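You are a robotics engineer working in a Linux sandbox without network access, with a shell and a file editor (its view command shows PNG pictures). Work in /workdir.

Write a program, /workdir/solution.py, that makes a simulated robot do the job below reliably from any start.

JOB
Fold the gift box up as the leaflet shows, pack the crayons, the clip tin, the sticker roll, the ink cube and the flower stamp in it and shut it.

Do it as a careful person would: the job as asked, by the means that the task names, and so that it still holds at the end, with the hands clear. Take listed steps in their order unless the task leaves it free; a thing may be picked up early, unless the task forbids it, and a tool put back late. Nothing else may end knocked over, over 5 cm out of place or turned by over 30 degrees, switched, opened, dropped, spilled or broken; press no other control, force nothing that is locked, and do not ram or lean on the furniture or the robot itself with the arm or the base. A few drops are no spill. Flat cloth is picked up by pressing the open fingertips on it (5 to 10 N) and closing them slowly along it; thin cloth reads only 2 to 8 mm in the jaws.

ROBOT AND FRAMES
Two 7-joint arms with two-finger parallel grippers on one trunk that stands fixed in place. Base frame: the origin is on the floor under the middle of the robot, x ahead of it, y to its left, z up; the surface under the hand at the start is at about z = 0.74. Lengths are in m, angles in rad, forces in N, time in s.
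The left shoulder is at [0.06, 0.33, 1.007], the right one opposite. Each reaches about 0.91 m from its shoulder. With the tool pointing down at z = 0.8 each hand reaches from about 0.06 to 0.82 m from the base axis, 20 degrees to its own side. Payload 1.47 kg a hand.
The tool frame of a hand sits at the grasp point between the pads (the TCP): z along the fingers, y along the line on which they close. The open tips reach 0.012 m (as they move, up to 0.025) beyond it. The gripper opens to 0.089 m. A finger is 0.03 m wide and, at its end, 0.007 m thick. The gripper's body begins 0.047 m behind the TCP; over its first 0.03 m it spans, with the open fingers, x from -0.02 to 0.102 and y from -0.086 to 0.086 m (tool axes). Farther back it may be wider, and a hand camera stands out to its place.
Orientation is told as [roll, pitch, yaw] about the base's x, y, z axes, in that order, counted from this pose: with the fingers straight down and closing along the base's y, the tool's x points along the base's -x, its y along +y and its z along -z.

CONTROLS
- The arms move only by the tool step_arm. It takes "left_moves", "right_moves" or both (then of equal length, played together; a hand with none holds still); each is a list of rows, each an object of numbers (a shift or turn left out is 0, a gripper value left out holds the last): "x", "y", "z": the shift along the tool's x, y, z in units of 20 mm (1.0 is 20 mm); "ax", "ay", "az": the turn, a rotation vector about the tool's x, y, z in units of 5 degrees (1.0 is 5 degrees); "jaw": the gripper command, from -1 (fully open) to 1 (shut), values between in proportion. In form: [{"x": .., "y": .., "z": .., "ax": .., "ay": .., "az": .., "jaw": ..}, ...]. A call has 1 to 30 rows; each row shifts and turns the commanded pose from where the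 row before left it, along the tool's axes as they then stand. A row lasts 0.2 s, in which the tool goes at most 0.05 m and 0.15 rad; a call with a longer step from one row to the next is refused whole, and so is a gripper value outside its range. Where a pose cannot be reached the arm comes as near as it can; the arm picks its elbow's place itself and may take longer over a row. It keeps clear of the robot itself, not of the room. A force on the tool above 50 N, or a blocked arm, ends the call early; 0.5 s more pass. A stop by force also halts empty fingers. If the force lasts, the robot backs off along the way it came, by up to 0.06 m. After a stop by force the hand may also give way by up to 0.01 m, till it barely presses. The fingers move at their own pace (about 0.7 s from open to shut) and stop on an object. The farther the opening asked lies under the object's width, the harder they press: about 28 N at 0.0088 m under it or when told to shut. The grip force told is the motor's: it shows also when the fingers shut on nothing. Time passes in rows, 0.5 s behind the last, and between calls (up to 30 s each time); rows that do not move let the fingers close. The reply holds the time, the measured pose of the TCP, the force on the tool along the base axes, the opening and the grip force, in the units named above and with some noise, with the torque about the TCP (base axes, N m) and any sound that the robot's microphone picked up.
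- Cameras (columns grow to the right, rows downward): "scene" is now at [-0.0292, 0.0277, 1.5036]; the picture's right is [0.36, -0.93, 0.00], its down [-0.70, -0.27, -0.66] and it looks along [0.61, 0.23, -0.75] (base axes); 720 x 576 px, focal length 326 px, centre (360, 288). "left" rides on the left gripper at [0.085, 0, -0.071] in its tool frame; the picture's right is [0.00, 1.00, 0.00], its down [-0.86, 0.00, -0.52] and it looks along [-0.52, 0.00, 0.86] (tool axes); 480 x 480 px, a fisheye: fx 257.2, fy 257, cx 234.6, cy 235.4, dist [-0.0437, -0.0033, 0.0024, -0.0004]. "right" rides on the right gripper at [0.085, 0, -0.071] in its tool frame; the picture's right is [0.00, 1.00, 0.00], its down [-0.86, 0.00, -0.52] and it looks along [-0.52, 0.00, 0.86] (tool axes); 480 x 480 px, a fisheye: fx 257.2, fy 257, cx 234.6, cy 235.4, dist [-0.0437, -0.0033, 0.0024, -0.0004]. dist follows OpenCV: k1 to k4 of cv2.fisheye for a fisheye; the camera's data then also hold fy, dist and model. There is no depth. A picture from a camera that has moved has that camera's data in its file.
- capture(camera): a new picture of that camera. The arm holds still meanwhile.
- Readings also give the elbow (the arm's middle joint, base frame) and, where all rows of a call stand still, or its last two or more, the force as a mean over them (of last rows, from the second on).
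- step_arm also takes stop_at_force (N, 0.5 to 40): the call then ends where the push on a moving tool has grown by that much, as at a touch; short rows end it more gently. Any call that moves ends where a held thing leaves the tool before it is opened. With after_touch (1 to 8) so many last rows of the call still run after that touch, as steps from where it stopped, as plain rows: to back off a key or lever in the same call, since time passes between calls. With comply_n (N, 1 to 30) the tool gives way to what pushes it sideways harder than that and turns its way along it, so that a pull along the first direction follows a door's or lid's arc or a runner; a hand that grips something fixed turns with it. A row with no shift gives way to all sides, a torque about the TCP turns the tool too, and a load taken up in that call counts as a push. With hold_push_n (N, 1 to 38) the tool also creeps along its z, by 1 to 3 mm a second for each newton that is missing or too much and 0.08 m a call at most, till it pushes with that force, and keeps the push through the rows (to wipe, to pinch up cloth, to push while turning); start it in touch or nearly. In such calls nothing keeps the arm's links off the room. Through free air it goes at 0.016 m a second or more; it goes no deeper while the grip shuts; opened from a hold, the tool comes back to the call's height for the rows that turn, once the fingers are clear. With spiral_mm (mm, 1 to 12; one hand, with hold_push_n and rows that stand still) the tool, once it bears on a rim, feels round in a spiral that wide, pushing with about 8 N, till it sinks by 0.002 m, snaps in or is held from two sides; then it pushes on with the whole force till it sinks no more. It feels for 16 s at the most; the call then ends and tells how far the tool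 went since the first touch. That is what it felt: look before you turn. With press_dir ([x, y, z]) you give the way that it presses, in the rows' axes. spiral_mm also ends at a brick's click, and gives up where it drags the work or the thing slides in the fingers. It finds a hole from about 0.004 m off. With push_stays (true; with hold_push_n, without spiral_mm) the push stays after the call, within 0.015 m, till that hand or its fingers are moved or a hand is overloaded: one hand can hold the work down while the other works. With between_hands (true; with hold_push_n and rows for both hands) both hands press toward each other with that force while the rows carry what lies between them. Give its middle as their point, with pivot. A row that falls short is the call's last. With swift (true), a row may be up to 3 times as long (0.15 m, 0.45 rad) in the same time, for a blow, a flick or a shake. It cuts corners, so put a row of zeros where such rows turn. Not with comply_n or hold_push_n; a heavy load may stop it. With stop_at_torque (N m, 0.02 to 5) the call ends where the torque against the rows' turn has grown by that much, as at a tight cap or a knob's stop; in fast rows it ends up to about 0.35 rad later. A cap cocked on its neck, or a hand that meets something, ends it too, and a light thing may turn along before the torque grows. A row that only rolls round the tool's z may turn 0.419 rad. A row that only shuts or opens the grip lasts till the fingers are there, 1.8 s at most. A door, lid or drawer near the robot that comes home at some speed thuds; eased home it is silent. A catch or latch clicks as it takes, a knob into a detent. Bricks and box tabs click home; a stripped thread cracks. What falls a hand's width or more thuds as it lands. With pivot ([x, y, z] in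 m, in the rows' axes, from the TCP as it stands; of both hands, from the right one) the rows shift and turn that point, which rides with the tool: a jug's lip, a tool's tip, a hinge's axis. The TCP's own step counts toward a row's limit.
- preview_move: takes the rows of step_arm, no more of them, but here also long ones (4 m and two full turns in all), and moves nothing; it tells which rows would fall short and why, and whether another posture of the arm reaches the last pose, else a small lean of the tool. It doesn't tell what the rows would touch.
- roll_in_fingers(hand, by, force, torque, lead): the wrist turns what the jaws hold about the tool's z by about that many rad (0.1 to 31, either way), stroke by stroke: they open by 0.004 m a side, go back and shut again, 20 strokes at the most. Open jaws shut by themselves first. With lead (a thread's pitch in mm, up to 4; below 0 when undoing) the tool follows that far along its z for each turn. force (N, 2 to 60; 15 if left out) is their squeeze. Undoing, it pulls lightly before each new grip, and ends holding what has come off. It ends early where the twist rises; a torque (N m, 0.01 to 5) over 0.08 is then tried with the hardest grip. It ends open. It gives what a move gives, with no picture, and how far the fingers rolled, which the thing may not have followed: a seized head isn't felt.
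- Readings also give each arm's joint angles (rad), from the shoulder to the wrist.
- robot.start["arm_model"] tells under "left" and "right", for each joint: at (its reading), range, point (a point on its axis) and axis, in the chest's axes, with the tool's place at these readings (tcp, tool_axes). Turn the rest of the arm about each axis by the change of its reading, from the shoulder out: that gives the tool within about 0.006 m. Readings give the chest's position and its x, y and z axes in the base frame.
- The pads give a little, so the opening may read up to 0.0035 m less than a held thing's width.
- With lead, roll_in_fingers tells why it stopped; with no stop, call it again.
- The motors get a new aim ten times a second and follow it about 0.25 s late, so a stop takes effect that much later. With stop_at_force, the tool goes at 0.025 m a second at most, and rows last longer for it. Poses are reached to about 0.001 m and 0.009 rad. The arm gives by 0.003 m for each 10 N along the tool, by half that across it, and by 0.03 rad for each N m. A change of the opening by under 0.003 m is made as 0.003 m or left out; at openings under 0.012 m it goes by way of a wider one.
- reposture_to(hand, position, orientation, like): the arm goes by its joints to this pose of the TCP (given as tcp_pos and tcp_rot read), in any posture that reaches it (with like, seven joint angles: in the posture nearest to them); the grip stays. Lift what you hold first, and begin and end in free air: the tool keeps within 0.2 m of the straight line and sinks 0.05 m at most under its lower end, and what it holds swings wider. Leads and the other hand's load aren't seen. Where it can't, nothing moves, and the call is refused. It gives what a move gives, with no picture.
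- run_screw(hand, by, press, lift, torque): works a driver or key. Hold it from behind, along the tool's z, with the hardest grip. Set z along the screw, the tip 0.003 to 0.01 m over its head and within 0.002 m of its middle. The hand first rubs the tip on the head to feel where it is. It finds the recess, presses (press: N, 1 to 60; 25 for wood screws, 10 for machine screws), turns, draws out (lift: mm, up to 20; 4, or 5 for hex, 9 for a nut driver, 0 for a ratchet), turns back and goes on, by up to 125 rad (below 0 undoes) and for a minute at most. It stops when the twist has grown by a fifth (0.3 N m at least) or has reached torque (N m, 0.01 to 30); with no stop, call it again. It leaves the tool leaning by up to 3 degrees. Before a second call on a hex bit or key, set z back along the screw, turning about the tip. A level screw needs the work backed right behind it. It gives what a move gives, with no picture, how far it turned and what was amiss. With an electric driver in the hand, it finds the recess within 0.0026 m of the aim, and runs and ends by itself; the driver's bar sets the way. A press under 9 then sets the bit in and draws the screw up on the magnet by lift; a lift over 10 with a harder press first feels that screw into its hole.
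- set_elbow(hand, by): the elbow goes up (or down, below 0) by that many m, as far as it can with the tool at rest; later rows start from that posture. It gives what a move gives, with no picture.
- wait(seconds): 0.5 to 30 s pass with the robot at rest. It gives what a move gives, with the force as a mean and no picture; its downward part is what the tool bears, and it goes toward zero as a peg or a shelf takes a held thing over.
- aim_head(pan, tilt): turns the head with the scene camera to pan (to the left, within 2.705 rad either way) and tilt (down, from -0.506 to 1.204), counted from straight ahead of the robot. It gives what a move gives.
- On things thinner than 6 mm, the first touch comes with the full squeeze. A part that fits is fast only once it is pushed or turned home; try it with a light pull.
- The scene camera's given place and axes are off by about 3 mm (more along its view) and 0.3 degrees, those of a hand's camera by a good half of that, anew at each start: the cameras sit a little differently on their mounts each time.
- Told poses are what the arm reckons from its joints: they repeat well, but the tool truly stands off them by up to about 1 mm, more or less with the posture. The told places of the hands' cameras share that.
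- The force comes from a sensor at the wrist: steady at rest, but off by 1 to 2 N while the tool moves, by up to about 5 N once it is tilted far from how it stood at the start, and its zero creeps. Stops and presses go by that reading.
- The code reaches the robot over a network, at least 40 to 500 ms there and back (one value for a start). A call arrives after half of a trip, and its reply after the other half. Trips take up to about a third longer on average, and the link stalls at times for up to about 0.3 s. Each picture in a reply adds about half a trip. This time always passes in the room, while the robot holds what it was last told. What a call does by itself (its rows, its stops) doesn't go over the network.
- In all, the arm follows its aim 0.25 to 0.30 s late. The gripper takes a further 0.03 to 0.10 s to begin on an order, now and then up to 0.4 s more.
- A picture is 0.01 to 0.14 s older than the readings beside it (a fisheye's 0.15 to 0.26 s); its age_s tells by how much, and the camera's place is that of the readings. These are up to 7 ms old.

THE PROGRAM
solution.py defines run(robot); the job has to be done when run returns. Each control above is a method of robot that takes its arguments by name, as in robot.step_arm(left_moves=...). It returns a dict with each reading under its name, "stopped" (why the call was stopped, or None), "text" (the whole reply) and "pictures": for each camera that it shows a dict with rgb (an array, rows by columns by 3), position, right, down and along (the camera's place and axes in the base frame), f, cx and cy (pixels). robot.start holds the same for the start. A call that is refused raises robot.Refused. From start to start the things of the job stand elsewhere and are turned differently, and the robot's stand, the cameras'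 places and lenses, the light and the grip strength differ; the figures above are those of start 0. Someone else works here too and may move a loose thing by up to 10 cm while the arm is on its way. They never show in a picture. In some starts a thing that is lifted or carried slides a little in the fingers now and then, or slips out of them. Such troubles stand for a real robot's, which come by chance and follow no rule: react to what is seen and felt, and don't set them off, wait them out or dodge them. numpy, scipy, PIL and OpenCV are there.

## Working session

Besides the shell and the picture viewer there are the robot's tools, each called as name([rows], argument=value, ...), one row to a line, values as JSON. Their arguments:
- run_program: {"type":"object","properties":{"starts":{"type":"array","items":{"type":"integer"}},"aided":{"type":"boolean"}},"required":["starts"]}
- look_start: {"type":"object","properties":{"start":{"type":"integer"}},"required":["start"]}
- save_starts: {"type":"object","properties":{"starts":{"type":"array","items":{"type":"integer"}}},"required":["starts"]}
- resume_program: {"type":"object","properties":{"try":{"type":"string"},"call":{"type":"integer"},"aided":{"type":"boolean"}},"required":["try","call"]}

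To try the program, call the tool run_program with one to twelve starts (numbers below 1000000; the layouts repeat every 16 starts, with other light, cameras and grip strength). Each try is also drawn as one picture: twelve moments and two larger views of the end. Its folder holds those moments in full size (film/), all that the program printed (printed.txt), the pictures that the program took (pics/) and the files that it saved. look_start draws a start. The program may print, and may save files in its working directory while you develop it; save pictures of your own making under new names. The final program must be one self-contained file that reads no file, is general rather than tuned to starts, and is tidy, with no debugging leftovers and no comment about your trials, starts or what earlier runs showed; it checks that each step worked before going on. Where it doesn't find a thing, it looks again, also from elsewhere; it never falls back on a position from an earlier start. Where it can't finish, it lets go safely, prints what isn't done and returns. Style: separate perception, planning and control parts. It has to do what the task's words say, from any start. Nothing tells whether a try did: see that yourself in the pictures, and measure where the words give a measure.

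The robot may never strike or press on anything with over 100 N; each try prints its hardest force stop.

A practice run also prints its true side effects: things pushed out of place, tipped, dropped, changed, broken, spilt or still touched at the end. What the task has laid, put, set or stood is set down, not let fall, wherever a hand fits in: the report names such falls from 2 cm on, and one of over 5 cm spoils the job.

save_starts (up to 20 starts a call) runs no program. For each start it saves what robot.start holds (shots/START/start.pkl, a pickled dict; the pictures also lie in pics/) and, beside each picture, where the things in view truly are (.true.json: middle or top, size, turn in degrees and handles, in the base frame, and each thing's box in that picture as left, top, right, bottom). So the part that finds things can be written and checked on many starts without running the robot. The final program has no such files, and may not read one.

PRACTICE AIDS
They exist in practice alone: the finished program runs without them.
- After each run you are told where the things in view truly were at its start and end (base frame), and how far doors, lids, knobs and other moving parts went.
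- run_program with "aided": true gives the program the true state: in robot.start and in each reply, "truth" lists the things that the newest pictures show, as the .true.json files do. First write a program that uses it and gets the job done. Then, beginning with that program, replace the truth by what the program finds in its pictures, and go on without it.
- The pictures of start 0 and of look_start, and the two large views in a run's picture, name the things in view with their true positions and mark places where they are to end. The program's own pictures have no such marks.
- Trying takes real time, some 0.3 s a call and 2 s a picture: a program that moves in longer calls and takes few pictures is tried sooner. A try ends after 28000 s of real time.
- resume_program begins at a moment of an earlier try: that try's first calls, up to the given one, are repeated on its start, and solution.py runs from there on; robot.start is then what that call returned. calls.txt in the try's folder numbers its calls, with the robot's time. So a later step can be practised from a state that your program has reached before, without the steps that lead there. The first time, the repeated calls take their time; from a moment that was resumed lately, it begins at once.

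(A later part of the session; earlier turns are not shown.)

```bash
cd /workdir && cat src/dbg.py && cat build.sh st.sh lg.sh && cat src/p3_hands.py
```

```text
# ================= development layer (not part of the final program) =================
import pickle, sys, time, glob, builtins, traceback, os
np.set_printoptions(precision=1,suppress=True,linewidth=200)
_log=open('log.txt','w'); _jl=open('joints.txt','w')
def log(*a): builtins.print(*a,file=_log,flush=True)
SHORT={'left side':'SL','right side':'SR','front':'F','rim':'T','inner':'I','back':'B','lid':'Lid','left front ear':'eLF','right front ear':'eRF','left back ear':'eLB','right back ear':'eRB','left wing':'wL','right wing':'wR','tuck':'Tk'}
PIV={'left side':(0,91.6),'right side':(0,-91.6),'front wall':(-71.6,0),'back wall':(71.6,0)}
NAMES={'front wall':'front','wall top':'rim','inner wall':'inner','back wall':'back','lid flap':'tuck','left lid wing':'left wing','right lid wing':'right wing'}
def truth_pose(T):
    b=T['gift box']; A=[(0,0)]; Bq=[b['centre'][:2]]; y=np.radians(wrap(b['yaw']+90))
    for n,p in PIV.items():
        t=T.get('gift box '+n)
        if t: A.append(p); Bq.append(t['pivot'][:2])
    A=np.array(A)/1000; Bq=np.array(Bq); a=A-A.mean(0); q=Bq-Bq.mean(0)
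    if len(A)>2: y=np.clip(np.arctan2((a[:,0]*q[:,1]-a[:,1]*q[:,0]).sum(),(a*q).sum()),y-0.0087,y+0.0087)
    c,s=np.cos(y),np.sin(y); return np.r_[(Bq.mean(0)-np.array([[c,-s],[s,c]])@A.mean(0))*1000,np.degrees(y)]
def truth_folds(T): return {NAMES.get(n[9:],n[9:]):t['now'] for n,t in T.items() if 'now' in t}
class D: at={}; n=0; T={}; known={}; shots=[]; work=None; step=''
def _where():
    f=sys._getframe(2); out=[]
    while f and len(out)<2:
        n=f.f_code.co_name
        if n not in('go','_play','call','_call','picture','view','_look','_view','run','_run','<listcomp>','attempt'): out.append(n)
        f=f.f_back
    return '<'.join(out)
def _angs(h):
    if 'gift box' not in D.T: return ''
    b=D.T['gift box']; c=turn(Z,-h.place[2])@(truth_pose(D.T)-h.place)
    return ' '.join('%s=%.0f'%a for a in sorted((SHORT[n],a) for n,a in truth_folds(D.T).items() if abs(a)>1.5))+' box %.0f,%.0f y%.0f t%.0f'%(*c,b['tilt'])
_call0=Hands.call
def _call(self,control,**k):
    D.n+=1; c0=self.clicks; r=_call0(self,control,**k); tr=r.get('truth')
    if tr:
        D.T={t['name']:t for t in (tr.get('things',tr) if isinstance(tr,dict) else tr)}; D.known.update(truth_folds(D.T))
        for n in THINGS:
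            t=D.T.get(n)
            if t:
                c=np.r_[np.array(t['centre'])*1000-TABLE_TOP,t['yaw'],t['tilt']]; o=D.at.get(n); D.at[n]=c
                if self.carrying and n==D.step[9:]: p=self._measured('right',self.opening('right')); log('  HELD',((c[:3]-p.tip)@p.axes).round(),'tilt',t['tilt'])
                elif o is not None and np.linalg.norm((c-o)[:3])>3: log('  MOVED',n,o,c)
    f=lambda v:','.join('%.1f'%x for x in v)
    if control!='capture':
        log('#%d'%D.n,_where(),*['|%s %s F %s o%.1f'%(h[0],f(self._measured(h,self.opening(h) if self.opening(h)>13 else 0).into(self.place).tip),f(self.force(h)),self.opening(h)) for h in SIDE if h+'_moves' in k or np.linalg.norm(self.force(h))>3],'|',_angs(self) if not D.step.startswith('pack') else _angs(self).split('box')[-1])
    if control!='capture': _jl.write('#%d %s L %s e%s R %s e%s\n'%(D.n,_where(),*[np.round(self.reading[h+q],2).tolist() for h in SIDE for q in('_joint angles','_elbow')])); _jl.flush()
    for l in r['text'].split('\n'):
        if re.search('heard|reach|stopped|short',l): log('    !!',l[:200])
    if 'out of reach' in r['text']: log('    joints',r['left_joint angles'],r['right_joint angles'])
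    if control=='capture':
        p=dict(r['pictures'][k['camera']]); D.shots.append(dict(n=D.n,step=D.step,where=_where(),pic=p,T=dict(D.T),known=dict(D.known),place=self.place.copy(),mount=D.work.mount.copy(),aims={h:tuple(a) for h,a in self.aims.items()},folds=dict(D.work.box.folds) if D.work.box else None))
    return r
Hands.call=_call
_play0=Hands._play
def _play(self,frames,options):
    r=_play0(self,frames,options)
    for h in frames[-1]:
        e=turn(Z,-self.place[2])@(self.pose(h).tip*0+self._measured(h,self.aims[h].opening).tip-self.aims[h].tip)
        if np.linalg.norm(self.force(h))<2 and np.linalg.norm(e)>1.8 and frames[-1] is frames[-2:][0] and len(frames)>1: log('    drift',h,e)
    return r
Hands._play=_play
_look0=Work.look
def _look(self,poses,folds=(),calibrate=False):
    t=time.process_time(); n0=len(D.shots); exp=self.box.with_folds(dict(folds))
    try: vs=_look0(self,poses,folds,calibrate); b=self.box
    except Failed:
        b=None
        if not USE_TRUTH: raise
    finally:
        for s in D.shots[n0:]: s.update(group=D.shots[n0]['n'],expected=(exp.place,exp.folds),free=list(folds))
    tp=truth_pose(D.T) if 'gift box' in D.T else None
    if b: log('  LOOK',D.step,'views',len(D.shots)-n0,'err',b.place-tp if tp is not None else b.place,'sup %.2f'%b.support['all'],*['%s %.0f/%.0f(%.1f)'%(SHORT[n],b.angle(n),D.known.get(n,-99),b.support[n]) for n in folds],'%.1fs'%(time.process_time()-t),*(['mount',self.mount] if calibrate else []))
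    else: log('  LOOK FAILED',D.step)
    if USE_TRUTH and tp is not None: self.believe(Box(tp,{**exp.folds,**{n:D.known[n] for n in folds if n in truth_folds(D.T)}}))
    return vs
Work.look=_look
def _err(l):
    t=D.T.get(l.name)
    return ['err',l.middle-(np.array(t['centre'])*1000-TABLE_TOP),'yaw %.0f'%(0 if THINGS[l.name].round else wrap(np.degrees(np.arctan2(l.axes[1,0],l.axes[0,0]))-t['yaw'],THINGS[l.name].symmetry)),'tilt %.0f/%.0f'%(l.tilt(),t['tilt'])] if t else ['tilt %.0f'%l.tilt()]
_tri0=triangulate
def triangulate(ms,box):
    t=time.process_time(); r=_tri0(ms,box)
    if ms is sys._getframe(1).f_locals.get('matches') and len(ms)>1: log('  TRI',[[round(float(m.misfit),1) for m in x] for x in ms],*([r.lie.name,r.lie.into(box.place).middle,'mis %.2f'%r.misfit,*_err(r.lie)] if r else ['none']),'%.1fs'%(time.process_time()-t))
    return r
_over0=overhang
def overhang(*a):
    r=_over0(*a); log('  OVER %.1f'%r); return r
_plan0=plan_transfer
def plan_transfer(*a):
    t=time.process_time(); r=_plan0(*a); log('  PLAN',*[x for p in r for x in(p.tip,attitude('right',p.axes),p.opening)],'%.1fs'%(time.process_time()-t)); return r
_way0=free_spot
def free_spot(*a):
    r=_way0(*a); log('  ASIDE',a[0].name,a[0].middle,np.array(r)); return r
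def _state(w): return dict(n=D.n,known=D.known,mount=w.mount,table=w.table.__dict__ if w.table else None,box=(w.box.place,w.box.folds) if w.box else None,goal=w.goal,things={n:tuple(l) for n,l in w.things.items()},place=w.hands.place,clicks=w.hands.clicks,aims={h:tuple(a) for h,a in w.hands.aims.items()},model=w.hands.model,tcp=w.hands.reading['right_tcp_pos'],time=w.hands.reading['time_s'],extra={k:v for k,v in w.__dict__.items() if k not in('hands','mount','scene','table','box','goal','things','bumps')})
_init0=Work.__init__
def _init(self,robot):
    _init0(self,robot); D.work=self
    if robot.start['time_s']>0:
        best=min(((abs(s['time']-robot.start['time_s'])+1000*np.abs(np.subtract(s['tcp'],robot.start['right_tcp_pos'])).sum(),i,s) for f in glob.glob('/workdir/runs/%s/state.pkl'%RESUME) for i,s in pickle.load(open(f,'rb')).items() if s['time']<robot.start['time_s']+3),key=lambda x:x[0])
        log('resume',best[:2]); s=best[2]; del STEPS[:best[1]]; D.n=s['n']; D.known=s['known']; D.first=best[1]
        self.mount=s['mount']; self.table=TableMap.__new__(TableMap); self.table.__dict__=s['table']; self.box=Box(*s['box']); self.goal=s['goal']; self.things={n:Lie(*l) if isinstance(l,tuple) else lying(n,l,l[2]) for n,l in s['things'].items()}; self.__dict__.update(s['extra'])
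        h=self.hands; h.place=s['place']; h.clicks=s['clicks']; h.model=s['model']
        if best[0]<3: h.aims={k:Pose(*a) for k,a in s['aims'].items()}
        else: self.hands.go(right=Pose(h.pose('right').tip))
Work.__init__=_init
_states={}
def _wrap(i,task,step):
    def f(work):
        D.step=task; log('== STEP',i,task,'from call',D.n,'t=%.0f'%work.hands.reading['time_s'])
        if i not in _states: _states[i]=pickle.loads(pickle.dumps(_state(work))); pickle.dump(_states,open('state.pkl','wb'))
        if i>=STOP_AT: raise SystemExit
        try: step(work)
        except Exception as e: log('== TROUBLE',task,repr(e)); raise
    return f
STEPS[:]=[s._replace(action=_wrap(i,s[0],s[1])) for i,s in enumerate(STEPS)]
_run=run
def run(robot):
    try: _run(robot)
    except SystemExit: pass
    finally:
        log('== END calls',D.n,'t=%.0f'%D.work.hands.reading['time_s']); pickle.dump(D.shots,open('shots.pkl','wb'))
#!/bin/bash
# ./build.sh final | ./build.sh [truth=0/1] [stop_at] [resume glob]
cd /workdir; cat src/p[0-6]_*.py > solution.py
if [ "$1" != final ]; then printf '\nUSE_TRUTH=%s; STOP_AT=%s; RESUME="%s"\n' "${1:-0}" "${2:-99}" "${3:-*}" >> solution.py; cat src/dbg.py >> solution.py; [ -f src/exp.py ] && cat src/exp.py >> solution.py; fi
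python3 -m pyflakes solution.py 2>/dev/null | head; python3 -c "compile(open('/workdir/solution.py').read(),'s','exec')"
#!/bin/bash
# st.sh run-glob : troubles and the end state of each run
for d in /workdir/runs/$1; do echo "$(basename $d): $(tail -1 $d/log.txt | cut -c8-) | $(grep -v '^$' $d/printed.txt | cut -c1-170 | tr '\n' '|' | cut -c1-600) $(grep -c ASIDE $d/log.txt | sed 's/^0$//') $(grep -h thud $d/log.txt | wc -l | sed 's/^0$//;s/^[0-9].*/thud&/')"; done
#!/bin/bash
# lg.sh N [grep -v pattern] : logs of the last N runs
for d in $(ls -d /workdir/runs/* | tail -$1); do echo "== $d"; grep -v "${2:-XXXX}" $d/log.txt | sed -E "s/<[a-z_]+ / /; ${S:-}" | cut -c1-${W:-200}; grep -A30 Traceback $d/printed.txt | grep -v "^ *[~^]*$" | tail -7 | cut -c1-160; done

# ======================================================================================
# Control: the hands
# ======================================================================================

OPEN = 89.0
ROWS_PER_CALL = 30
JOINT_GIVE = np.diag([0.5, 0.9, 1.9, 1.0, 2.2, 1.4, 1.0])
TOOL_GIVE = np.diag([0.18, 0.18, 0.25])


def finger_length(opening):
    """From the TCP to the fingertips, which swing forward as the jaws shut."""
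    swing = np.linspace(48.7, 0, 50)
    gap = 2 * (9 + 35.465 * cosd(swing) - 42.039 * sind(swing))
    return np.interp(opening, gap, 35.465 * sind(swing) + 42.039 * cosd(swing)) - 30.039


def tcp(pose):
    return pose.backed(finger_length(pose.opening)).tip


def between(hand, a, b, share):
    x, y, yaw = attitude(hand, a.axes) * (1 - share) + attitude(hand, b.axes) * share
    return Pose(a.tip * (1 - share) + b.tip * share, turn(vec(x, y, 0), 1) @ ori(yaw),
                a.opening if a.opening == b.opening else a.opening * (1 - share) + b.opening * share)


def row(a, b):
    """The row of step_arm that leads from one pose to the next."""
    shift, swing = a.axes.T @ (tcp(b) - tcp(a)), Rotation.from_matrix(a.axes.T @ b.axes).as_rotvec()
    values = dict(zip(("x", "y", "z", "ax", "ay", "az"), np.r_[shift / 20, np.degrees(swing) / 5].round(6).tolist()))
    return values if a.opening == b.opening else {**values, "jaw": float(np.clip(1 - 2 * b.opening / OPEN, -1, 1))}


class Hands:
    """Both arms. Poses and forces are given in the frame at `place`, which is the box's once it is known."""

    def __init__(self, robot):
        self.robot, self.reading, self.model = robot, robot.start, robot.start.get("arm_model")
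        self.place, self.clicks, self.carrying = np.zeros(3), 0, False
        self.aims = {hand: self._measured(hand, self.opening(hand)) for hand in SIDE}

    def call(self, control, **arguments):
        try:
            reply = getattr(self.robot, control)(**arguments)
        except self.robot.Refused as refusal:
            raise Failed(f"{control} is refused: {refusal}") from refusal
        self.clicks += sum(line.count("click") for line in re.findall(r"heard:.*", reply["text"]))
        if "left_tcp_pos" in reply:
            self.reading = reply
        return reply

    def picture(self, camera):
        return self.call("capture", camera=camera)["pictures"][camera]

    def _measured(self, hand, opening):
        axes = Rotation.from_euler("xyz", self.reading[hand + "_tcp_rot"]).as_matrix() @ TOOL_DOWN
        point = np.array(self.reading[hand + "_tcp_pos"]) * 1000 - TABLE_TOP
        return Pose(point + axes[:, 2] * finger_length(opening), axes, opening)

    def aim(self, hand):
        return self.aims[hand].into(self.place)

    def pose(self, hand):
        return self._measured(hand, self.aims[hand].opening).into(self.place)

    def force(self, hand):
        return turn(Z, -self.place[2]) @ self.reading[hand + "_ft_force"]

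    def opening(self, hand):
        return self.reading[hand + "_opening"] * 1000

    def give(self, hand):
        """How far the fingertips yield to a force, as a matrix in mm per N."""
        model, rotation, shift, joints = self.model[hand], np.eye(3), np.zeros(3), []
        changes = np.subtract(self.reading[hand + "_joint angles"], model["at"])
        for point, axis, change in zip(model["point"], model["axis"], changes):
            point, axis = rotation @ point + shift, rotation @ axis
            joints.append((point, axis))
            swing = turn(axis, np.degrees(change))
            rotation, shift = swing @ rotation, swing @ (shift - point) + point
        tool = rotation @ np.transpose(model["tool_axes"])
        tip = rotation @ model["tcp"] + shift + tool[:, 2] * finger_length(0) / 1000
        levers = np.transpose([np.cross(axis, tip - point) for point, axis in joints])
        frame = turn(Z, self.place[2])
        return frame.T @ (levers @ JOINT_GIVE @ levers.T + tool @ TOOL_GIVE @ tool.T) @ frame

    def _complete(self, hand, path, count, ease):
        """The path in the table frame, from the present aim on, with nothing left out."""
        poses = [self.aim(hand)]
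        for pose in path + path[-1:] * (count - len(path)):
            poses.append(Pose(*(old if new is None else new for old, new in zip(poses[-1], pose))))
        if ease:
            back = poses[-2].tip - poses[-1].tip
            poses[-1:-1] = [poses[-1].shifted(back * min(share, gap / max(np.linalg.norm(back), 1e-6)))
                            for gap, share in ((25, 0.6), (11, 0.35), (4, 0.15), (1.5, 0.05))]
        return [self.aims[hand]] + [pose.out_of(self.place) for pose in poses[1:]]

    def go(self, step=40, swing=8.0, still=0, ease=False, touch=None, **paths):
        """Move the named hands together, each through a pose or a list of poses.

        A row goes at most `step` mm and `swing` degrees; `still` rows of rest follow; `ease` slows
        down toward the end. With `touch` the move ends at that force; the result tells if it did.
        """
        paths = {hand: path if isinstance(path, list) else [path] for hand, path in paths.items()}
        count = max(map(len, paths.values()))
        paths = {hand: self._complete(hand, path, count, ease) for hand, path in paths.items()}
        frames = []
        for legs in zip(*(zip(path, path[1:]) for path in paths.values())):
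            rows = 1
            for hand, (a, b) in zip(paths, legs):
                change = np.abs(attitude(hand, b.axes) - attitude(hand, a.axes))
                angle = np.linalg.norm(change) + 0.3 * min(change[2], np.linalg.norm(change[:2]))
                rows = max(rows, int(np.ceil(max(np.linalg.norm(tcp(b) - tcp(a)) / step, angle / swing) - 1e-6)))
            frames += [{hand: between(hand, a, b, k / rows) for hand, (a, b) in zip(paths, legs)}
                       for k in range(1, rows + 1)]
        return self._play(frames + frames[-1:] * still, {"stop_at_force": touch} if touch else {})

    def _play(self, frames, options):
        while frames:
            batch = frames[:ROWS_PER_CALL]
            moves = {hand + "_moves": [row(a[hand], b[hand]) for a, b in zip([self.aims] + batch, batch)]
                     for hand in batch[0]}
            reply = self.call("step_arm", **moves, **options)
            stop, wanted = reply["stopped"] or "", dict(self.aims)
            done = int(re.search(r"row (\d+)", stop).group(1)) if re.search(r"row \d", stop) else len(batch)
            self.aims.update(batch[done - 1])
            if stop or "out of reach" in reply["text"]:
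                self.aims = {hand: self._measured(hand, self.aims[hand].opening) for hand in SIDE}
            if "out of reach" in reply["text"]:
                raise Failed("a pose is out of reach")
            if "as much as was asked" in stop:
                return True
            if stop and (self.carrying or "left the tool" not in stop):
                raise Failed(stop)
            frames = [{**wanted, **frame} for frame in frames[done - 1:]] if stop else frames[done:]
            if stop:
                self.aims = {hand: aim.opened(aim.opening + 1e-6) for hand, aim in self.aims.items()}
        return False

    def reposture(self, hand, joints=None):
        """In free air, go to the present aim by the joints; that also clears what error the rows have built up."""
        aim = self.aims[hand]
        with contextlib.suppress(Failed):
            self.call("reposture_to", hand=hand, position=((tcp(aim) + TABLE_TOP) / 1000).tolist(),
                      orientation=Rotation.from_matrix(aim.axes @ TOOL_DOWN).as_euler("xyz").tolist(),
                      like=list(joints or self.reading[hand + "_joint angles"]))

    def set_right_elbow(self, outward=1.3):
        """Up and a little to one side, where the shoulder's joints are far from their ends."""
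        aim = self.aims["right"]
        x, y, _ = aim.backed(WRIST_BACK).tip - SHOULDER["right"]
        bearing = np.arctan2(y, x)
        roll = np.clip(bearing - np.pi - np.radians(attitude("right", aim.axes)[2]), -2.9, 2.9)
        self.reposture("right", [float(bearing) - outward, 0.5, outward, 2.1, -outward / 4, 0.9, float(roll)])

    def press(self, force, **poses):
        """Come down on these poses and press there."""
        self.go(**{hand: pose.shifted(Z) for hand, pose in poses.items()}, ease=True)
        self.go(**{hand: [pose, pose.shifted(-self.give(hand) @ Z * force)] for hand, pose in poses.items()},
                step=3, still=1)

    def bear(self, hand, force):
        """Add a downward push to what the hand holds."""
        self.go(**{hand: self.aim(hand).shifted(-self.give(hand) @ Z * force)}, step=3)

    def lift(self, *hands, by=Z * 70):
        """Take the push off first, so that nothing is dragged, and then rise."""
        self.go(**{hand: [Pose(self.pose(hand).tip + shift) for shift in (0, Z * 12, by)] for hand in hands}, step=25)

    def seek(self, hand, direction, force, zero):
        """Creep along `direction` until the hand pushes with this force; `zero` is the reading when free."""
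        for _ in range(8):
            push = (zero - self.force(hand)) @ direction
            if 0.7 * force - 0.3 < push < 1.1 * force + 1.5:
                return
            shift = self.give(hand) @ direction * (force - push) if push > 0.6 else direction * 1.2
            self.go(**{hand: self.aim(hand).shifted(shift)}, still=2)
        raise Failed(f"the {hand} hand feels nothing to push on")

    def expect_grip(self, hand, least, most, what):
        if not least <= self.opening(hand) <= most:
            raise Failed(f"the {hand} hand has not got hold of {what}")

    def let_go(self, hand):
        """Loosen the grip and draw the fingers back."""
        pose = self.pose(hand)
        loose = pose.opened(max(pose.opening, min(self.opening(hand) + 32, OPEN)))
        self.go(**{hand: [pose, loose, loose, loose, loose.backed(np.clip(230 - pose.tip[2], 0, 60))]}, step=15)
```

```bash
cd /workdir && cat src/p6_run.py && cat src/p5_pack.py
```

```text
# ======================================================================================
# Run
# ======================================================================================

# Each step with the folds to measure anew before it is tried again, and the number of tries.
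Step = namedtuple("Step", "task action folds tries")
STEPS = [
    Step("lay the box out", lay_out, None, 3),
    Step("crease the side flaps", crease_sides, ["left side", "right side"], 3),
    Step("fold the side walls up", fold_sides, ["left side", "right side"], 3),
    Step("fold the left ears in", fold_left_ears, ["left side", *ears("left")], 3),
    Step("fold the right ears in", fold_right_ears, ["right side", *ears("right")], 3),
    Step("fold and latch the front wall", fold_front, None, 1),
    Step("fold back wall, wings and tuck", fold_lid, None, 1),
    *(Step(f"pack the {name}", functools.partial(pack, name=name), [], 5) for name in THINGS),
    Step("check the packing", check_packing, [], 3),
    Step("shut the lid", shut, None, 1),
]


def attempt(work, step):
    """Do the step; after a mishap let go, look at the box and try again. Tells whether it worked."""
    for count in range(step.tries):
        try:
            if count and step.folds is not None:
                work.look([FROM_TOP, FROM_SIDE], {name: work.box.angle(name) for name in step.folds})
            step.action(work)
            return True
        except (Failed, ValueError) as trouble:  # a ValueError comes of a fit that has nothing to go on
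            print(f"Trouble while trying to {step.task}: {trouble}.")
            work.withdraw()
    return False


def run(robot):
    work = Work(robot)
    for index, step in enumerate(STEPS):
        if not attempt(work, step):
            print("Not done:", "; ".join(step.task for step in STEPS[index:]) + ".")
            return
    print("The box is folded, packed and shut.")


# ---- Packing ----

HOVER, CARRY, CROSS = 65.0, 29.0, 49.0
SEARCH_PLACES = flat((0, -240), (0, -110), (0, 10), (-110, -200), (110, -200), (0, -360))


def look_round(work, name, place):
    """Look at a place from two or three sides: the thing if the views agree on it, and each view's matches."""
    point, views, matches = lying(name, place).into(work.box.place).middle, [], []
    packed = [other.out_of(work.box.place) for other in others_than(work, name) if stowed(other)]
    for pose in vantages(point, work.box):
        views.append(work.view(pose))
        matches.append([m for m in find_thing(views[-1], name, place, 200, work.box) if not mistaken(m.lie, packed)])
        found = triangulate(matches, work.box)
        if found or len(views) == 2 and not any(matches):
            break
    work.hands.set_right_elbow()
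    if abs(point[0]) < HALF_DEPTH and abs(point[1]) < HALF_WIDTH:
        work.believe(measure_box(views, work.box) or work.box)
    for other, last in work.things.items():
        if other != name:
            seen = triangulate([find_thing(view, other, last.middle, 120, work.box) for view in views[:2]], work.box)
            work.things[other] = seen.lie if seen else last
    return found, sum(matches, [])


def locate(work, name):
    """See how the thing lies; if it is not where it was, look all round."""
    places = list(placed(SEARCH_PLACES, work.box.place))
    for place in [work.things[name].middle] + places if name in work.things else places:
        for _ in range(2):
            found, matches = look_round(work, name, place)
            if found and np.linalg.norm((found.lie.middle - place)[:2]) < 80:
                work.things[name] = found.lie
                return found.lie.into(work.box.place)
            if not matches:
                break
            place = (found or min(matches, key=lambda m: m.misfit)).lie.middle
    raise Failed(f"no picture shows the {name}")


def others_than(work, name):
    return [lie.into(work.box.place) for lie in work.things.values() if lie.name != name]


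def obstacles_to(work, name):
    return np.vstack([Box((0, 0, 0), work.box.folds).points(), *work.bumps,
                      *(other.points() for other in others_than(work, name))])


def reach_for(work, name, spot, movable):
    """Bring the open fingers round the thing, looking on the way whether it still lies there.

    A `movable` thing that is in the fingers' way is set aside first. The result is None if the
    thing has fallen into the box where it does no harm, and the fingers have no room round it.
    """
    def still_there():
        return overhang(work.view(), name, work.things[name].points()) < 5 + lie.tilt() / 10

    hands = work.hands
    for _ in range(5):
        lie = locate(work, name)
        obstacles = obstacles_to(work, name)
        pick, put = plan_transfer(lie, spot, obstacles, work.box)
        if stowed(lie) and (work.bumps or hand_clearance(pick, obstacles) < -4):
            return None
        other = crowder(pick, [other for other in others_than(work, name) if other.name in movable])
        if other:
            transfer(work, other.name, free_spot(other, obstacles_to(work, other.name), work.box, work.table))
            continue
        hands.go(right=pick.shifted(Z * HOVER), still=1)
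        if not still_there():
            continue
        hands.go(right=pick.shifted(Z * 28), still=1)
        if hands.go(right=pick, touch=8, still=1):
            pick = hands.pose("right").shifted(Z * 0.5)
        if still_there():
            if pick.tip[2] < lie.middle[2] + 4 + lie.tilt() / 6:
                return Transfer(pick, settled(put, lie, pick, spot))
            work.bumps.append(finger_tips(pick))
        hands.go(right=[pick.shifted(Z * 15), pick.shifted(Z * HOVER)])
    raise Failed(f"the fingers do not get round the {name}")


def carry(work, name, pick, put):
    """Take the thing, carry it low, and bring it down till it stands."""
    def check_grip():
        hands.expect_grip("right", width - 7, width + 4, "the " + name)

    hands, width = work.hands, THINGS[name].width
    hands.go(right=[pick.opened(width + 2), pick.opened(width - 9)], still=2)
    work.bumps.append(finger_tips(pick))
    check_grip()
    work.bumps.clear()
    hands.carrying, held = True, put.opened(width - 9)
    gate = held.shifted(V * (-HALF_WIDTH - 55 - put.tip[1]))
    if pick.tip[1] < gate.tip[1] < put.tip[1]:
        route = [Pose(pick.tip + Z * CARRY), gate.shifted(Z * CARRY), gate.shifted(Z * CROSS)]
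    else:
        route = [Pose(pick.tip + Z * CROSS)]
    hands.go(right=route + [held.shifted(Z * CROSS)], step=25, still=1)
    check_grip()
    box = measure_box([work.view()], work.box)
    if box and not near(box.place, work.box.place, 5, 3):
        work.believe(box)
    hands.go(right=[held.shifted(Z * CROSS), held.shifted(Z * 26)], still=1)
    hands.go(right=Pose(vec(*put.tip[:2], CARD + 2 + tip_drop(put.axes))), touch=4, still=1)


def set_down(work, name, opening):
    """Lower what the right hand still holds till it stands, open the fingers and rise."""
    hands, pose = work.hands, work.hands.pose("right")
    if hands.carrying:
        hands.carrying, work.things[name] = False, lying(name, pose.out_of(hands.place).tip)
        if pose.tip[2] > CARD + GRIP_HEIGHT + 7 and hands.opening("right") > pose.opening + 2:
            hands.go(right=Pose(pose.tip * [1, 1, 0] + Z * GRIP_HEIGHT), touch=3, still=1)
    down = hands.pose("right").opened(max(opening, hands.opening("right")))
    hands.go(right=[down] * 3 + [down.shifted(Z * 15), Pose(down.tip * [1, 1, 0] + Z * (HOVER + 30))])


def transfer(work, name, spot, movable=()):
    way = reach_for(work, name, spot, movable)
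    if way:
        try:
            carry(work, name, *way)
        finally:
            set_down(work, name, way.put.opening)


def pack(work, name):
    names = list(THINGS)
    for _ in range(2):
        spot = spot_in_box(name, others_than(work, name))
        transfer(work, name, spot, names[names.index(name) + 1:])
        lie = locate(work, name)
        if at_spot(lie, spot):
            break
    if not stowed(lie):
        raise Failed(f"the {name} did not come to lie well inside the box")


def check_packing(work):
    """Pack again whatever has been pushed into the lid's way since it was put in."""
    for name in THINGS:
        if not stowed(work.things[name].into(work.box.place)) and not stowed(locate(work, name)):
            pack(work, name)


# ---- Shutting ----

def on_lid(back, lid, along):
    return polar(polar(BACK_HINGE, U, back, WALL), U, back + lid, along, -SKIN)


def shut(work):
    """Push the lid over from behind, while the right hand guides the tuck in behind the front wall."""
    def guide(u, z, lean):
        axes = turn(V, -lean) @ ori(0, 18)
        return Pose(vec(u, 0, z + tip_drop(ori(0, 18), 24)) + axes[:, 0] * 15, axes, 24)

    def behind(back):
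        return pad_at(on_lid(back, 0, LID_LENGTH) + vec(8, 0, -22), ori(90, -8), 0, U)

    def pushing(lid, along, lean, opening=68):
        axes, outward = turn(V, lean) @ ori(90), polar(0, U, 90 + lid, 0, -1)
        return pad_at(on_lid(90, lid, along) + outward * max(0, -7 * axes[:, 1] @ outward), axes, opening, U)

    def tipping(lid):
        marks = (0, 20, 35, 50, 58, 64)
        return pushing(lid, np.interp(lid, marks, (108, 105, 88, 68, 60, 56)),
                       np.interp(lid, marks, (5, 12, 20, 26, 29, 29)), min(68, 3.4 * lid))

    def astride(lid, force):
        lean = np.degrees(np.arccos((74 - on_lid(90, lid, 62)[0]) / 68))
        return pushing(lid, 62, lean).shifted(-give @ Z * force)

    hands = work.hands
    waiting, first = guide(-74, 22, 18), behind(min(work.box.angle("back"), 40) - 5)
    hands.reposture("left")
    hands.go(right=[Pose(vec(-60, -130, 130)), waiting.backed(70)])
    hands.go(right=[waiting.shifted(-U * 8), waiting], ease=True)
    hands.go(left=first.shifted(vec(25, 0, 140)))
    hands.go(left=first.shifted(U * 25))
    with contextlib.suppress(Failed):
        hands.call("set_elbow", hand="left", by=0.15)
    hands.go(left=[first] + [behind(back) for back in range(40, 91, 5)], step=20)
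    hands.go(left=[tipping(lid) for lid in range(4, 65, 4)], step=20)
    give = hands.give("left")
    hands.go(left=astride(64, 3), step=4, still=1)
    hands.go(right=[guide(-92, 35, 15), guide(-94, 92, 5), guide(-86, 92, 5)], step=20)
    hands.go(right=[guide(u, z, 5) for u, z in ((-77, 83), (-67, 75), (-57, 70), (-49, 68))], step=6, still=1)
    for lid, force, u, z in ((69, 4, -53, 58), (74, 5, -57, 50), (78, 6, -60, 49), (81, 6, -62, 49)):
        hands.go(left=astride(lid, force), right=guide(u, z, 5), step=4, still=1)
    hands.go(right=[guide(-80, 55, 10), guide(-90, 110, 10)])
    hands.go(left=[astride(85, 7), astride(85, 7), astride(90, 8)], step=4, still=2)
    off = astride(90, 0)
    hands.go(left=[off, off.shifted(vec(5, 0, 8)), off.shifted(vec(25, 0, 70))], step=15)
    hands.go(left=Pose(vec(40, 220, 230), ori(60, -10)), right=FROM_FRONT)
    work.box.folds.update({"back": 88, "lid": 92, "tuck": 88, "left wing": 90, "right wing": 90})
    views = work.look([FROM_FRONT, FROM_SIDE])
    if min(overhang(view, "card", work.box.points()) for view in views) > 6:
        raise Failed("the lid does not stay shut")
```

```bash
cd /workdir && cp -r src src_c13 && ./build.sh 0 6 && for d in runs/085_start126 runs/085_start133; do echo $d; grep -A22 "STEP 5" $d/log.txt | cut -c1-210; done
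```

```text
runs/085_start126
== STEP 5 fold and latch the front wall from call 98 t=232
#99 move_box<fold_front |l 8.1,88.7,16.5 F 0.5,1.1,4.0 o2.7 | SL=90 eLB=88 eLF=83 eRB=87 eRF=83 box -4,-3 y-0 t0
#100 raise_front<fold_front |r 18.6,-115.0,175.5 F 0.0,0.1,-0.2 o11.9 | SL=90 SR=80 eLB=88 eLF=83 eRB=87 box -1,0 y0 t0
#101 raise_front<fold_front |l 10.1,92.1,16.5 F -0.9,-0.4,3.6 o2.7 |r 19.9,-110.1,169.8 F -0.2,0.3,-0.5 o0.0 | SL=90 SR=80 eLB=88 eLF=83 eRB=87 box -1,0 y0 t0
#102 reposture<set_right_elbow |l 10.1,92.1,16.5 F -1.4,-0.9,4.0 o2.7 | SL=90 SR=80 eLB=88 eLF=83 eRB=87 box -1,0 y0 t0
#103 raise_front<fold_front |l 14.7,91.9,28.9 F -1.1,-0.2,2.8 o2.7 |r -179.8,7.0,72.6 F -0.1,0.7,0.8 o0.0 | B=11 SL=90 eLB=88 eLF=83 eRF=83 box 1,0 y0 t12
#104 raise_front<fold_front |r -158.2,7.6,27.3 F -2.3,1.0,0.8 o0.0 | B=11 F=2 SL=90 eLB=88 eLF=83 eRF=83 box 2,0 y0 t12
#105 raise_front<fold_front |l 10.7,92.4,16.5 F 0.6,-0.5,5.5 o3.2 |r -74.5,4.0,84.0 F -1.8,0.0,0.0 o0.0 | F=91 I=6 SL=90 SR=80 T=7 eLB=88 eLF=90 eRF=91 box 0,1 y0 t0
#106 roll_over<fold_front |l 11.3,92.3,16.5 F 2.3,-0.6,5.1 o3.2 |r -57.1,1.2,60.5 F 0.1,0.2,5.4 o35.1 | F=91 I=14 SL=90 SR=83 T=64 eLB=88 eLF=95 eRF=99 box 2,1 y1 t0
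#107 roll_over<fold_front |l 11.6,93.2,16.4 F 3.7,0.4,4.7 o3.2 |r -56.2,3.3,16.0 F -1.7,1.6,6.4 o30.8 | F=91 I=48 SL=90 SR=90 T=98 eLB=88 eLF=92 eRF=92 box 1,2 y0 t0
#108 roll_over<fold_front |l 10.8,92.4,16.5 F 0.9,-0.6,5.8 o3.2 |r -60.1,1.9,14.0 F 0.5,1.6,2.4 o30.8 | F=91 I=56 SL=90 SR=90 T=98 eLB=88 eLF=92 eRF=92 box 1,1 y0 t0
#109 roll_over<fold_front |l 10.7,92.2,16.5 F 0.5,-0.8,6.1 o3.2 |r -64.8,1.7,14.7 F 0.0,2.4,4.1 o17.3 | F=90 I=94 SL=90 SR=88 T=74 eLB=88 eLF=90 eRF=90 box -0,1 y0 t0
#110 squeeze_front<latch_front |l 10.9,92.4,16.5 F 1.6,-0.4,5.2 o3.2 |r -67.7,1.7,15.3 F -2.1,1.6,3.5 o9.7 | F=90 I=110 SL=90 SR=88 T=70 eLB=88 eLF=90 eRF=90 box 0,1 y0 t0
#111 bear<squeeze_front |l 10.9,92.4,16.5 F 1.4,-0.2,5.2 o3.2 |r -67.6,1.7,15.2 F -2.1,1.3,10.3 o9.7 | F=90 I=109 SL=90 SR=88 T=71 eLB=88 eLF=90 eRF=90 box 0,1 y0 t0
#112 latch_front<fold_front |l -67.2,72.8,78.4 F -0.6,0.2,0.4 o0.0 |r -67.6,1.7,15.1 F -2.4,0.0,10.8 o9.7 | F=90 I=108 SL=90 SR=88 T=72 eLB=88 eLF=90 eRB=87 eRF=90 box 0,1 y0 t0
#113 press<latch_front |l -67.7,58.2,50.2 F -0.3,0.3,0.7 o0.0 |r -67.5,1.7,15.1 F -2.2,0.9,10.1 o9.7 | F=90 I=107 SL=90 SR=88 T=73 eLB=88 eLF=90 eRB=87 eRF=90 box 0,1 y0 t0
#114 press<latch_front |l -66.9,58.1,47.8 F -0.5,0.2,10.3 o0.0 |r -67.4,1.5,14.4 F -1.4,1.9,9.0 o9.7 | F=90 I=103 SL=90 SR=89 T=78 eLB=88 eLF=90 eRB=87 eRF=90 box 0,1 y0 t0
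#115 latch_front<fold_front |l -67.1,58.1,47.5 F -0.9,0.2,9.8 o0.0 |r -66.3,0.5,13.1 F 0.3,0.4,0.3 o13.5 | F=90 I=97 SL=89 SR=89 T=82 eLB=88 eLF=90 eRB=87 eRF=90 box 1,1 y0 t0
    !! heard: click, click
#116 bear<latch_front |l -66.6,58.1,46.9 F -0.3,-2.5,16.7 o0.0 | F=90 I=95 SL=89 SR=89 T=84 eLB=88 eLF=90 eRB=87 eRF=90 box 1,1 y0 t0
#117 latch_front<fold_front |l -66.7,58.2,47.1 F -1.0,-1.9,17.5 o0.0 |r -66.6,-15.6,76.8 F 0.1,0.4,0.4 o29.7 | F=90 I=94 SL=89 SR=89 T=85 eLB=88 eLF=90 eRB=87 eRF=90 box 1,1 y0 t0
#118 lift<latch_front |l -66.7,98.0,107.2 F -0.8,0.0,0.3 o0.0 | F=89 I=94 SL=89 SR=89 T=85 eLB=88 eLF=90 eRB=87 eRF=90 box 1,1 y0 t0
#119 fold_front<f |l -25.1,213.9,145.2 F -0.5,0.1,0.6 o0.0 |r -7.2,-133.8,185.2 F 0.3,0.2,0.3 o80.5 | F=89 I=94 SL=89 SR=89 T=85 eLB=88 eLF=90 eRB=87 eRF=90 box 1,1 y0 t0
runs/085_start133
== STEP 5 fold and latch the front wall from call 98 t=203
#99 move_box<fold_front |l 4.5,72.9,15.8 F -0.2,1.1,3.1 o2.7 | SL=90 eLB=86 eLF=83 eRB=84 eRF=84 box 17,-19 y15 t0
#100 raise_front<fold_front |r 14.4,-111.6,172.8 F 0.1,0.1,-0.7 o8.4 | SL=90 SR=81 eLB=86 eLF=83 eRB=84 box -1,-1 y0 t0
#101 raise_front<fold_front |l 10.3,91.2,15.8 F -1.9,0.1,4.8 o2.7 |r 20.9,-111.1,169.9 F 0.1,0.3,-0.2 o0.0 | SL=90 SR=81 eLB=86 eLF=83 eRB=84 box -1,-1 y0 t0
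#102 reposture<set_right_elbow |l 10.3,91.2,15.8 F -0.4,0.3,3.7 o2.7 | SL=90 SR=81 eLB=86 eLF=83 eRB=84 box -1,-1 y0 t0
#103 raise_front<fold_front |l 14.9,91.1,28.5 F -1.6,-0.0,2.8 o2.7 |r -180.1,6.3,72.9 F 1.0,0.4,-1.5 o0.0 | B=11 SL=90 eLB=86 eLF=83 eRF=84 box 0,-0 y-0 t12
#104 raise_front<fold_front |r -157.8,7.4,27.6 F -1.2,0.6,-1.5 o0.0 | B=10 F=3 SL=90 eLB=86 eLF=83 eRF=84 box 2,-0 y0 t12
#105 raise_front<fold_front |l 11.0,91.2,15.8 F 0.6,0.5,6.3 o3.3 |r -74.5,3.9,85.1 F -1.7,0.6,-0.8 o0.0 | F=91 I=6 SL=90 SR=80 T=7 eLB=86 eLF=90 eRF=91 box 0,-1 y1 t0
#106 roll_over<fold_front |l 11.8,90.9,16.0 F 1.5,-1.2,5.2 o3.3 |r -58.4,0.9,59.8 F 0.8,1.4,4.2 o35.1 | F=91 I=13 SL=90 SR=84 T=64 eLB=86 eLF=92 eRF=99 box 2,-1 y1 t0
#107 roll_over<fold_front |r -56.6,2.1,14.6 F -0.7,1.3,-0.1 o30.9 | F=91 I=48 SL=90 SR=90 T=97 eLB=86 eLF=90 eRF=92 box 1,-0 y1 t0
    !! stopped in row 8 (right hand): the held thing left the tool; the commanded pose is now the measured one
#108 roll_over<fold_front |l 11.6,91.0,16.0 F 3.7,0.3,1.1 o3.3 |r -57.0,1.9,14.4 F -1.3,1.6,5.0 o30.9 | F=91 I=48 SL=90 SR=90 T=98 eLB=86 eLF=90 eRF=91 box 1,-0 y1 t0
#109 roll_over<fold_front |l 10.4,90.7,15.9 F -1.0,-1.5,5.9 o3.3 |r -61.4,1.1,13.1 F -0.6,3.3,1.2 o30.9 | F=91 I=56 SL=90 SR=90 T=98 eLB=86 eLF=90 eRF=90 box -0,-1 y1 t0
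#110 roll_over<fold_front |l 10.1,91.0,15.8 F -0.3,0.4,7.2 o3.3 |r -65.0,1.6,14.1 F -1.1,2.6,5.8 o19.2 | F=90 I=85 SL=90 SR=89 T=80 eLB=86 eLF=90 eRF=90 box -1,-1 y0 t0
#111 squeeze_front<latch_front |l 10.0,90.9,15.8 F -0.1,-1.3,5.3 o3.3 |r -67.0,1.6,14.3 F -0.7,3.5,1.6 o15.3 | F=90 I=98 SL=90 SR=88 T=72 eLB=86 eLF=90 eRF=90 box -1,-1 y0 t0
#112 squeeze_front<latch_front |l 9.7,90.4,16.4 F -0.4,-2.2,5.5 o3.3 |r -68.4,1.0,15.8 F 0.0,4.5,-1.0 o13.5 | F=91 I=106 SL=90 SR=88 T=69 eLB=86 eLF=90 eRF=90 box -2,-2 y0 t0
#113 squeeze_front<latch_front |l 10.8,90.4,15.9 F 1.5,-1.8,3.3 o3.3 |r -68.2,0.2,15.3 F -1.9,2.1,-1.9 o9.6 | F=90 I=110 SL=90 SR=88 T=71 eLB=86 eLF=90 eRF=90 box 0,-1 y1 t0
#114 bear<squeeze_front |l 10.9,90.6,15.9 F 1.5,-1.6,3.0 o3.3 |r -68.1,0.4,15.2 F -1.0,3.2,4.1 o9.6 | F=90 I=109 SL=90 SR=88 T=71 eLB=86 eLF=90 eRF=90 box 1,-1 y1 t0
#115 latch_front<fold_front |l -67.6,72.9,78.6 F -0.7,0.5,-0.1 o0.0 |r -66.2,-1.0,15.2 F -0.6,0.8,4.6 o9.3 | F=90 I=108 SL=90 SR=88 T=72 eLB=86 eLF=90 eRB=84 eRF=90 box 2,-3 y-0 t2
#116 press<latch_front |l -67.0,58.3,49.8 F -1.1,-0.1,1.7 o0.0 |r -66.0,-1.2,15.2 F -0.6,2.4,4.1 o9.3 | F=90 I=108 SL=89 SR=88 T=72 eLB=86 eLF=90 eRB=84 eRF=90 box 3,-4 y0 t2
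#117 press<latch_front |l -66.7,58.4,48.3 F -1.4,-0.7,11.5 o0.0 |r -65.9,-1.3,15.1 F -0.3,2.1,4.1 o9.3 | F=90 I=108 SL=89 SR=88 T=72 eLB=86 eLF=90 eRB=84 eRF=90 box 3,-4 y-0 t2
#118 latch_front<fold_front |l -66.3,58.5,47.9 F 1.5,-1.0,7.6 o0.0 |r -67.0,0.5,13.8 F 0.3,1.0,-0.5 o13.5 | F=89 I=98 SL=89 SR=89 T=81 eLB=86 eLF=90 eRB=84 eRF=90 box 2,-4 y-0 t0
    !! heard: click, click
```

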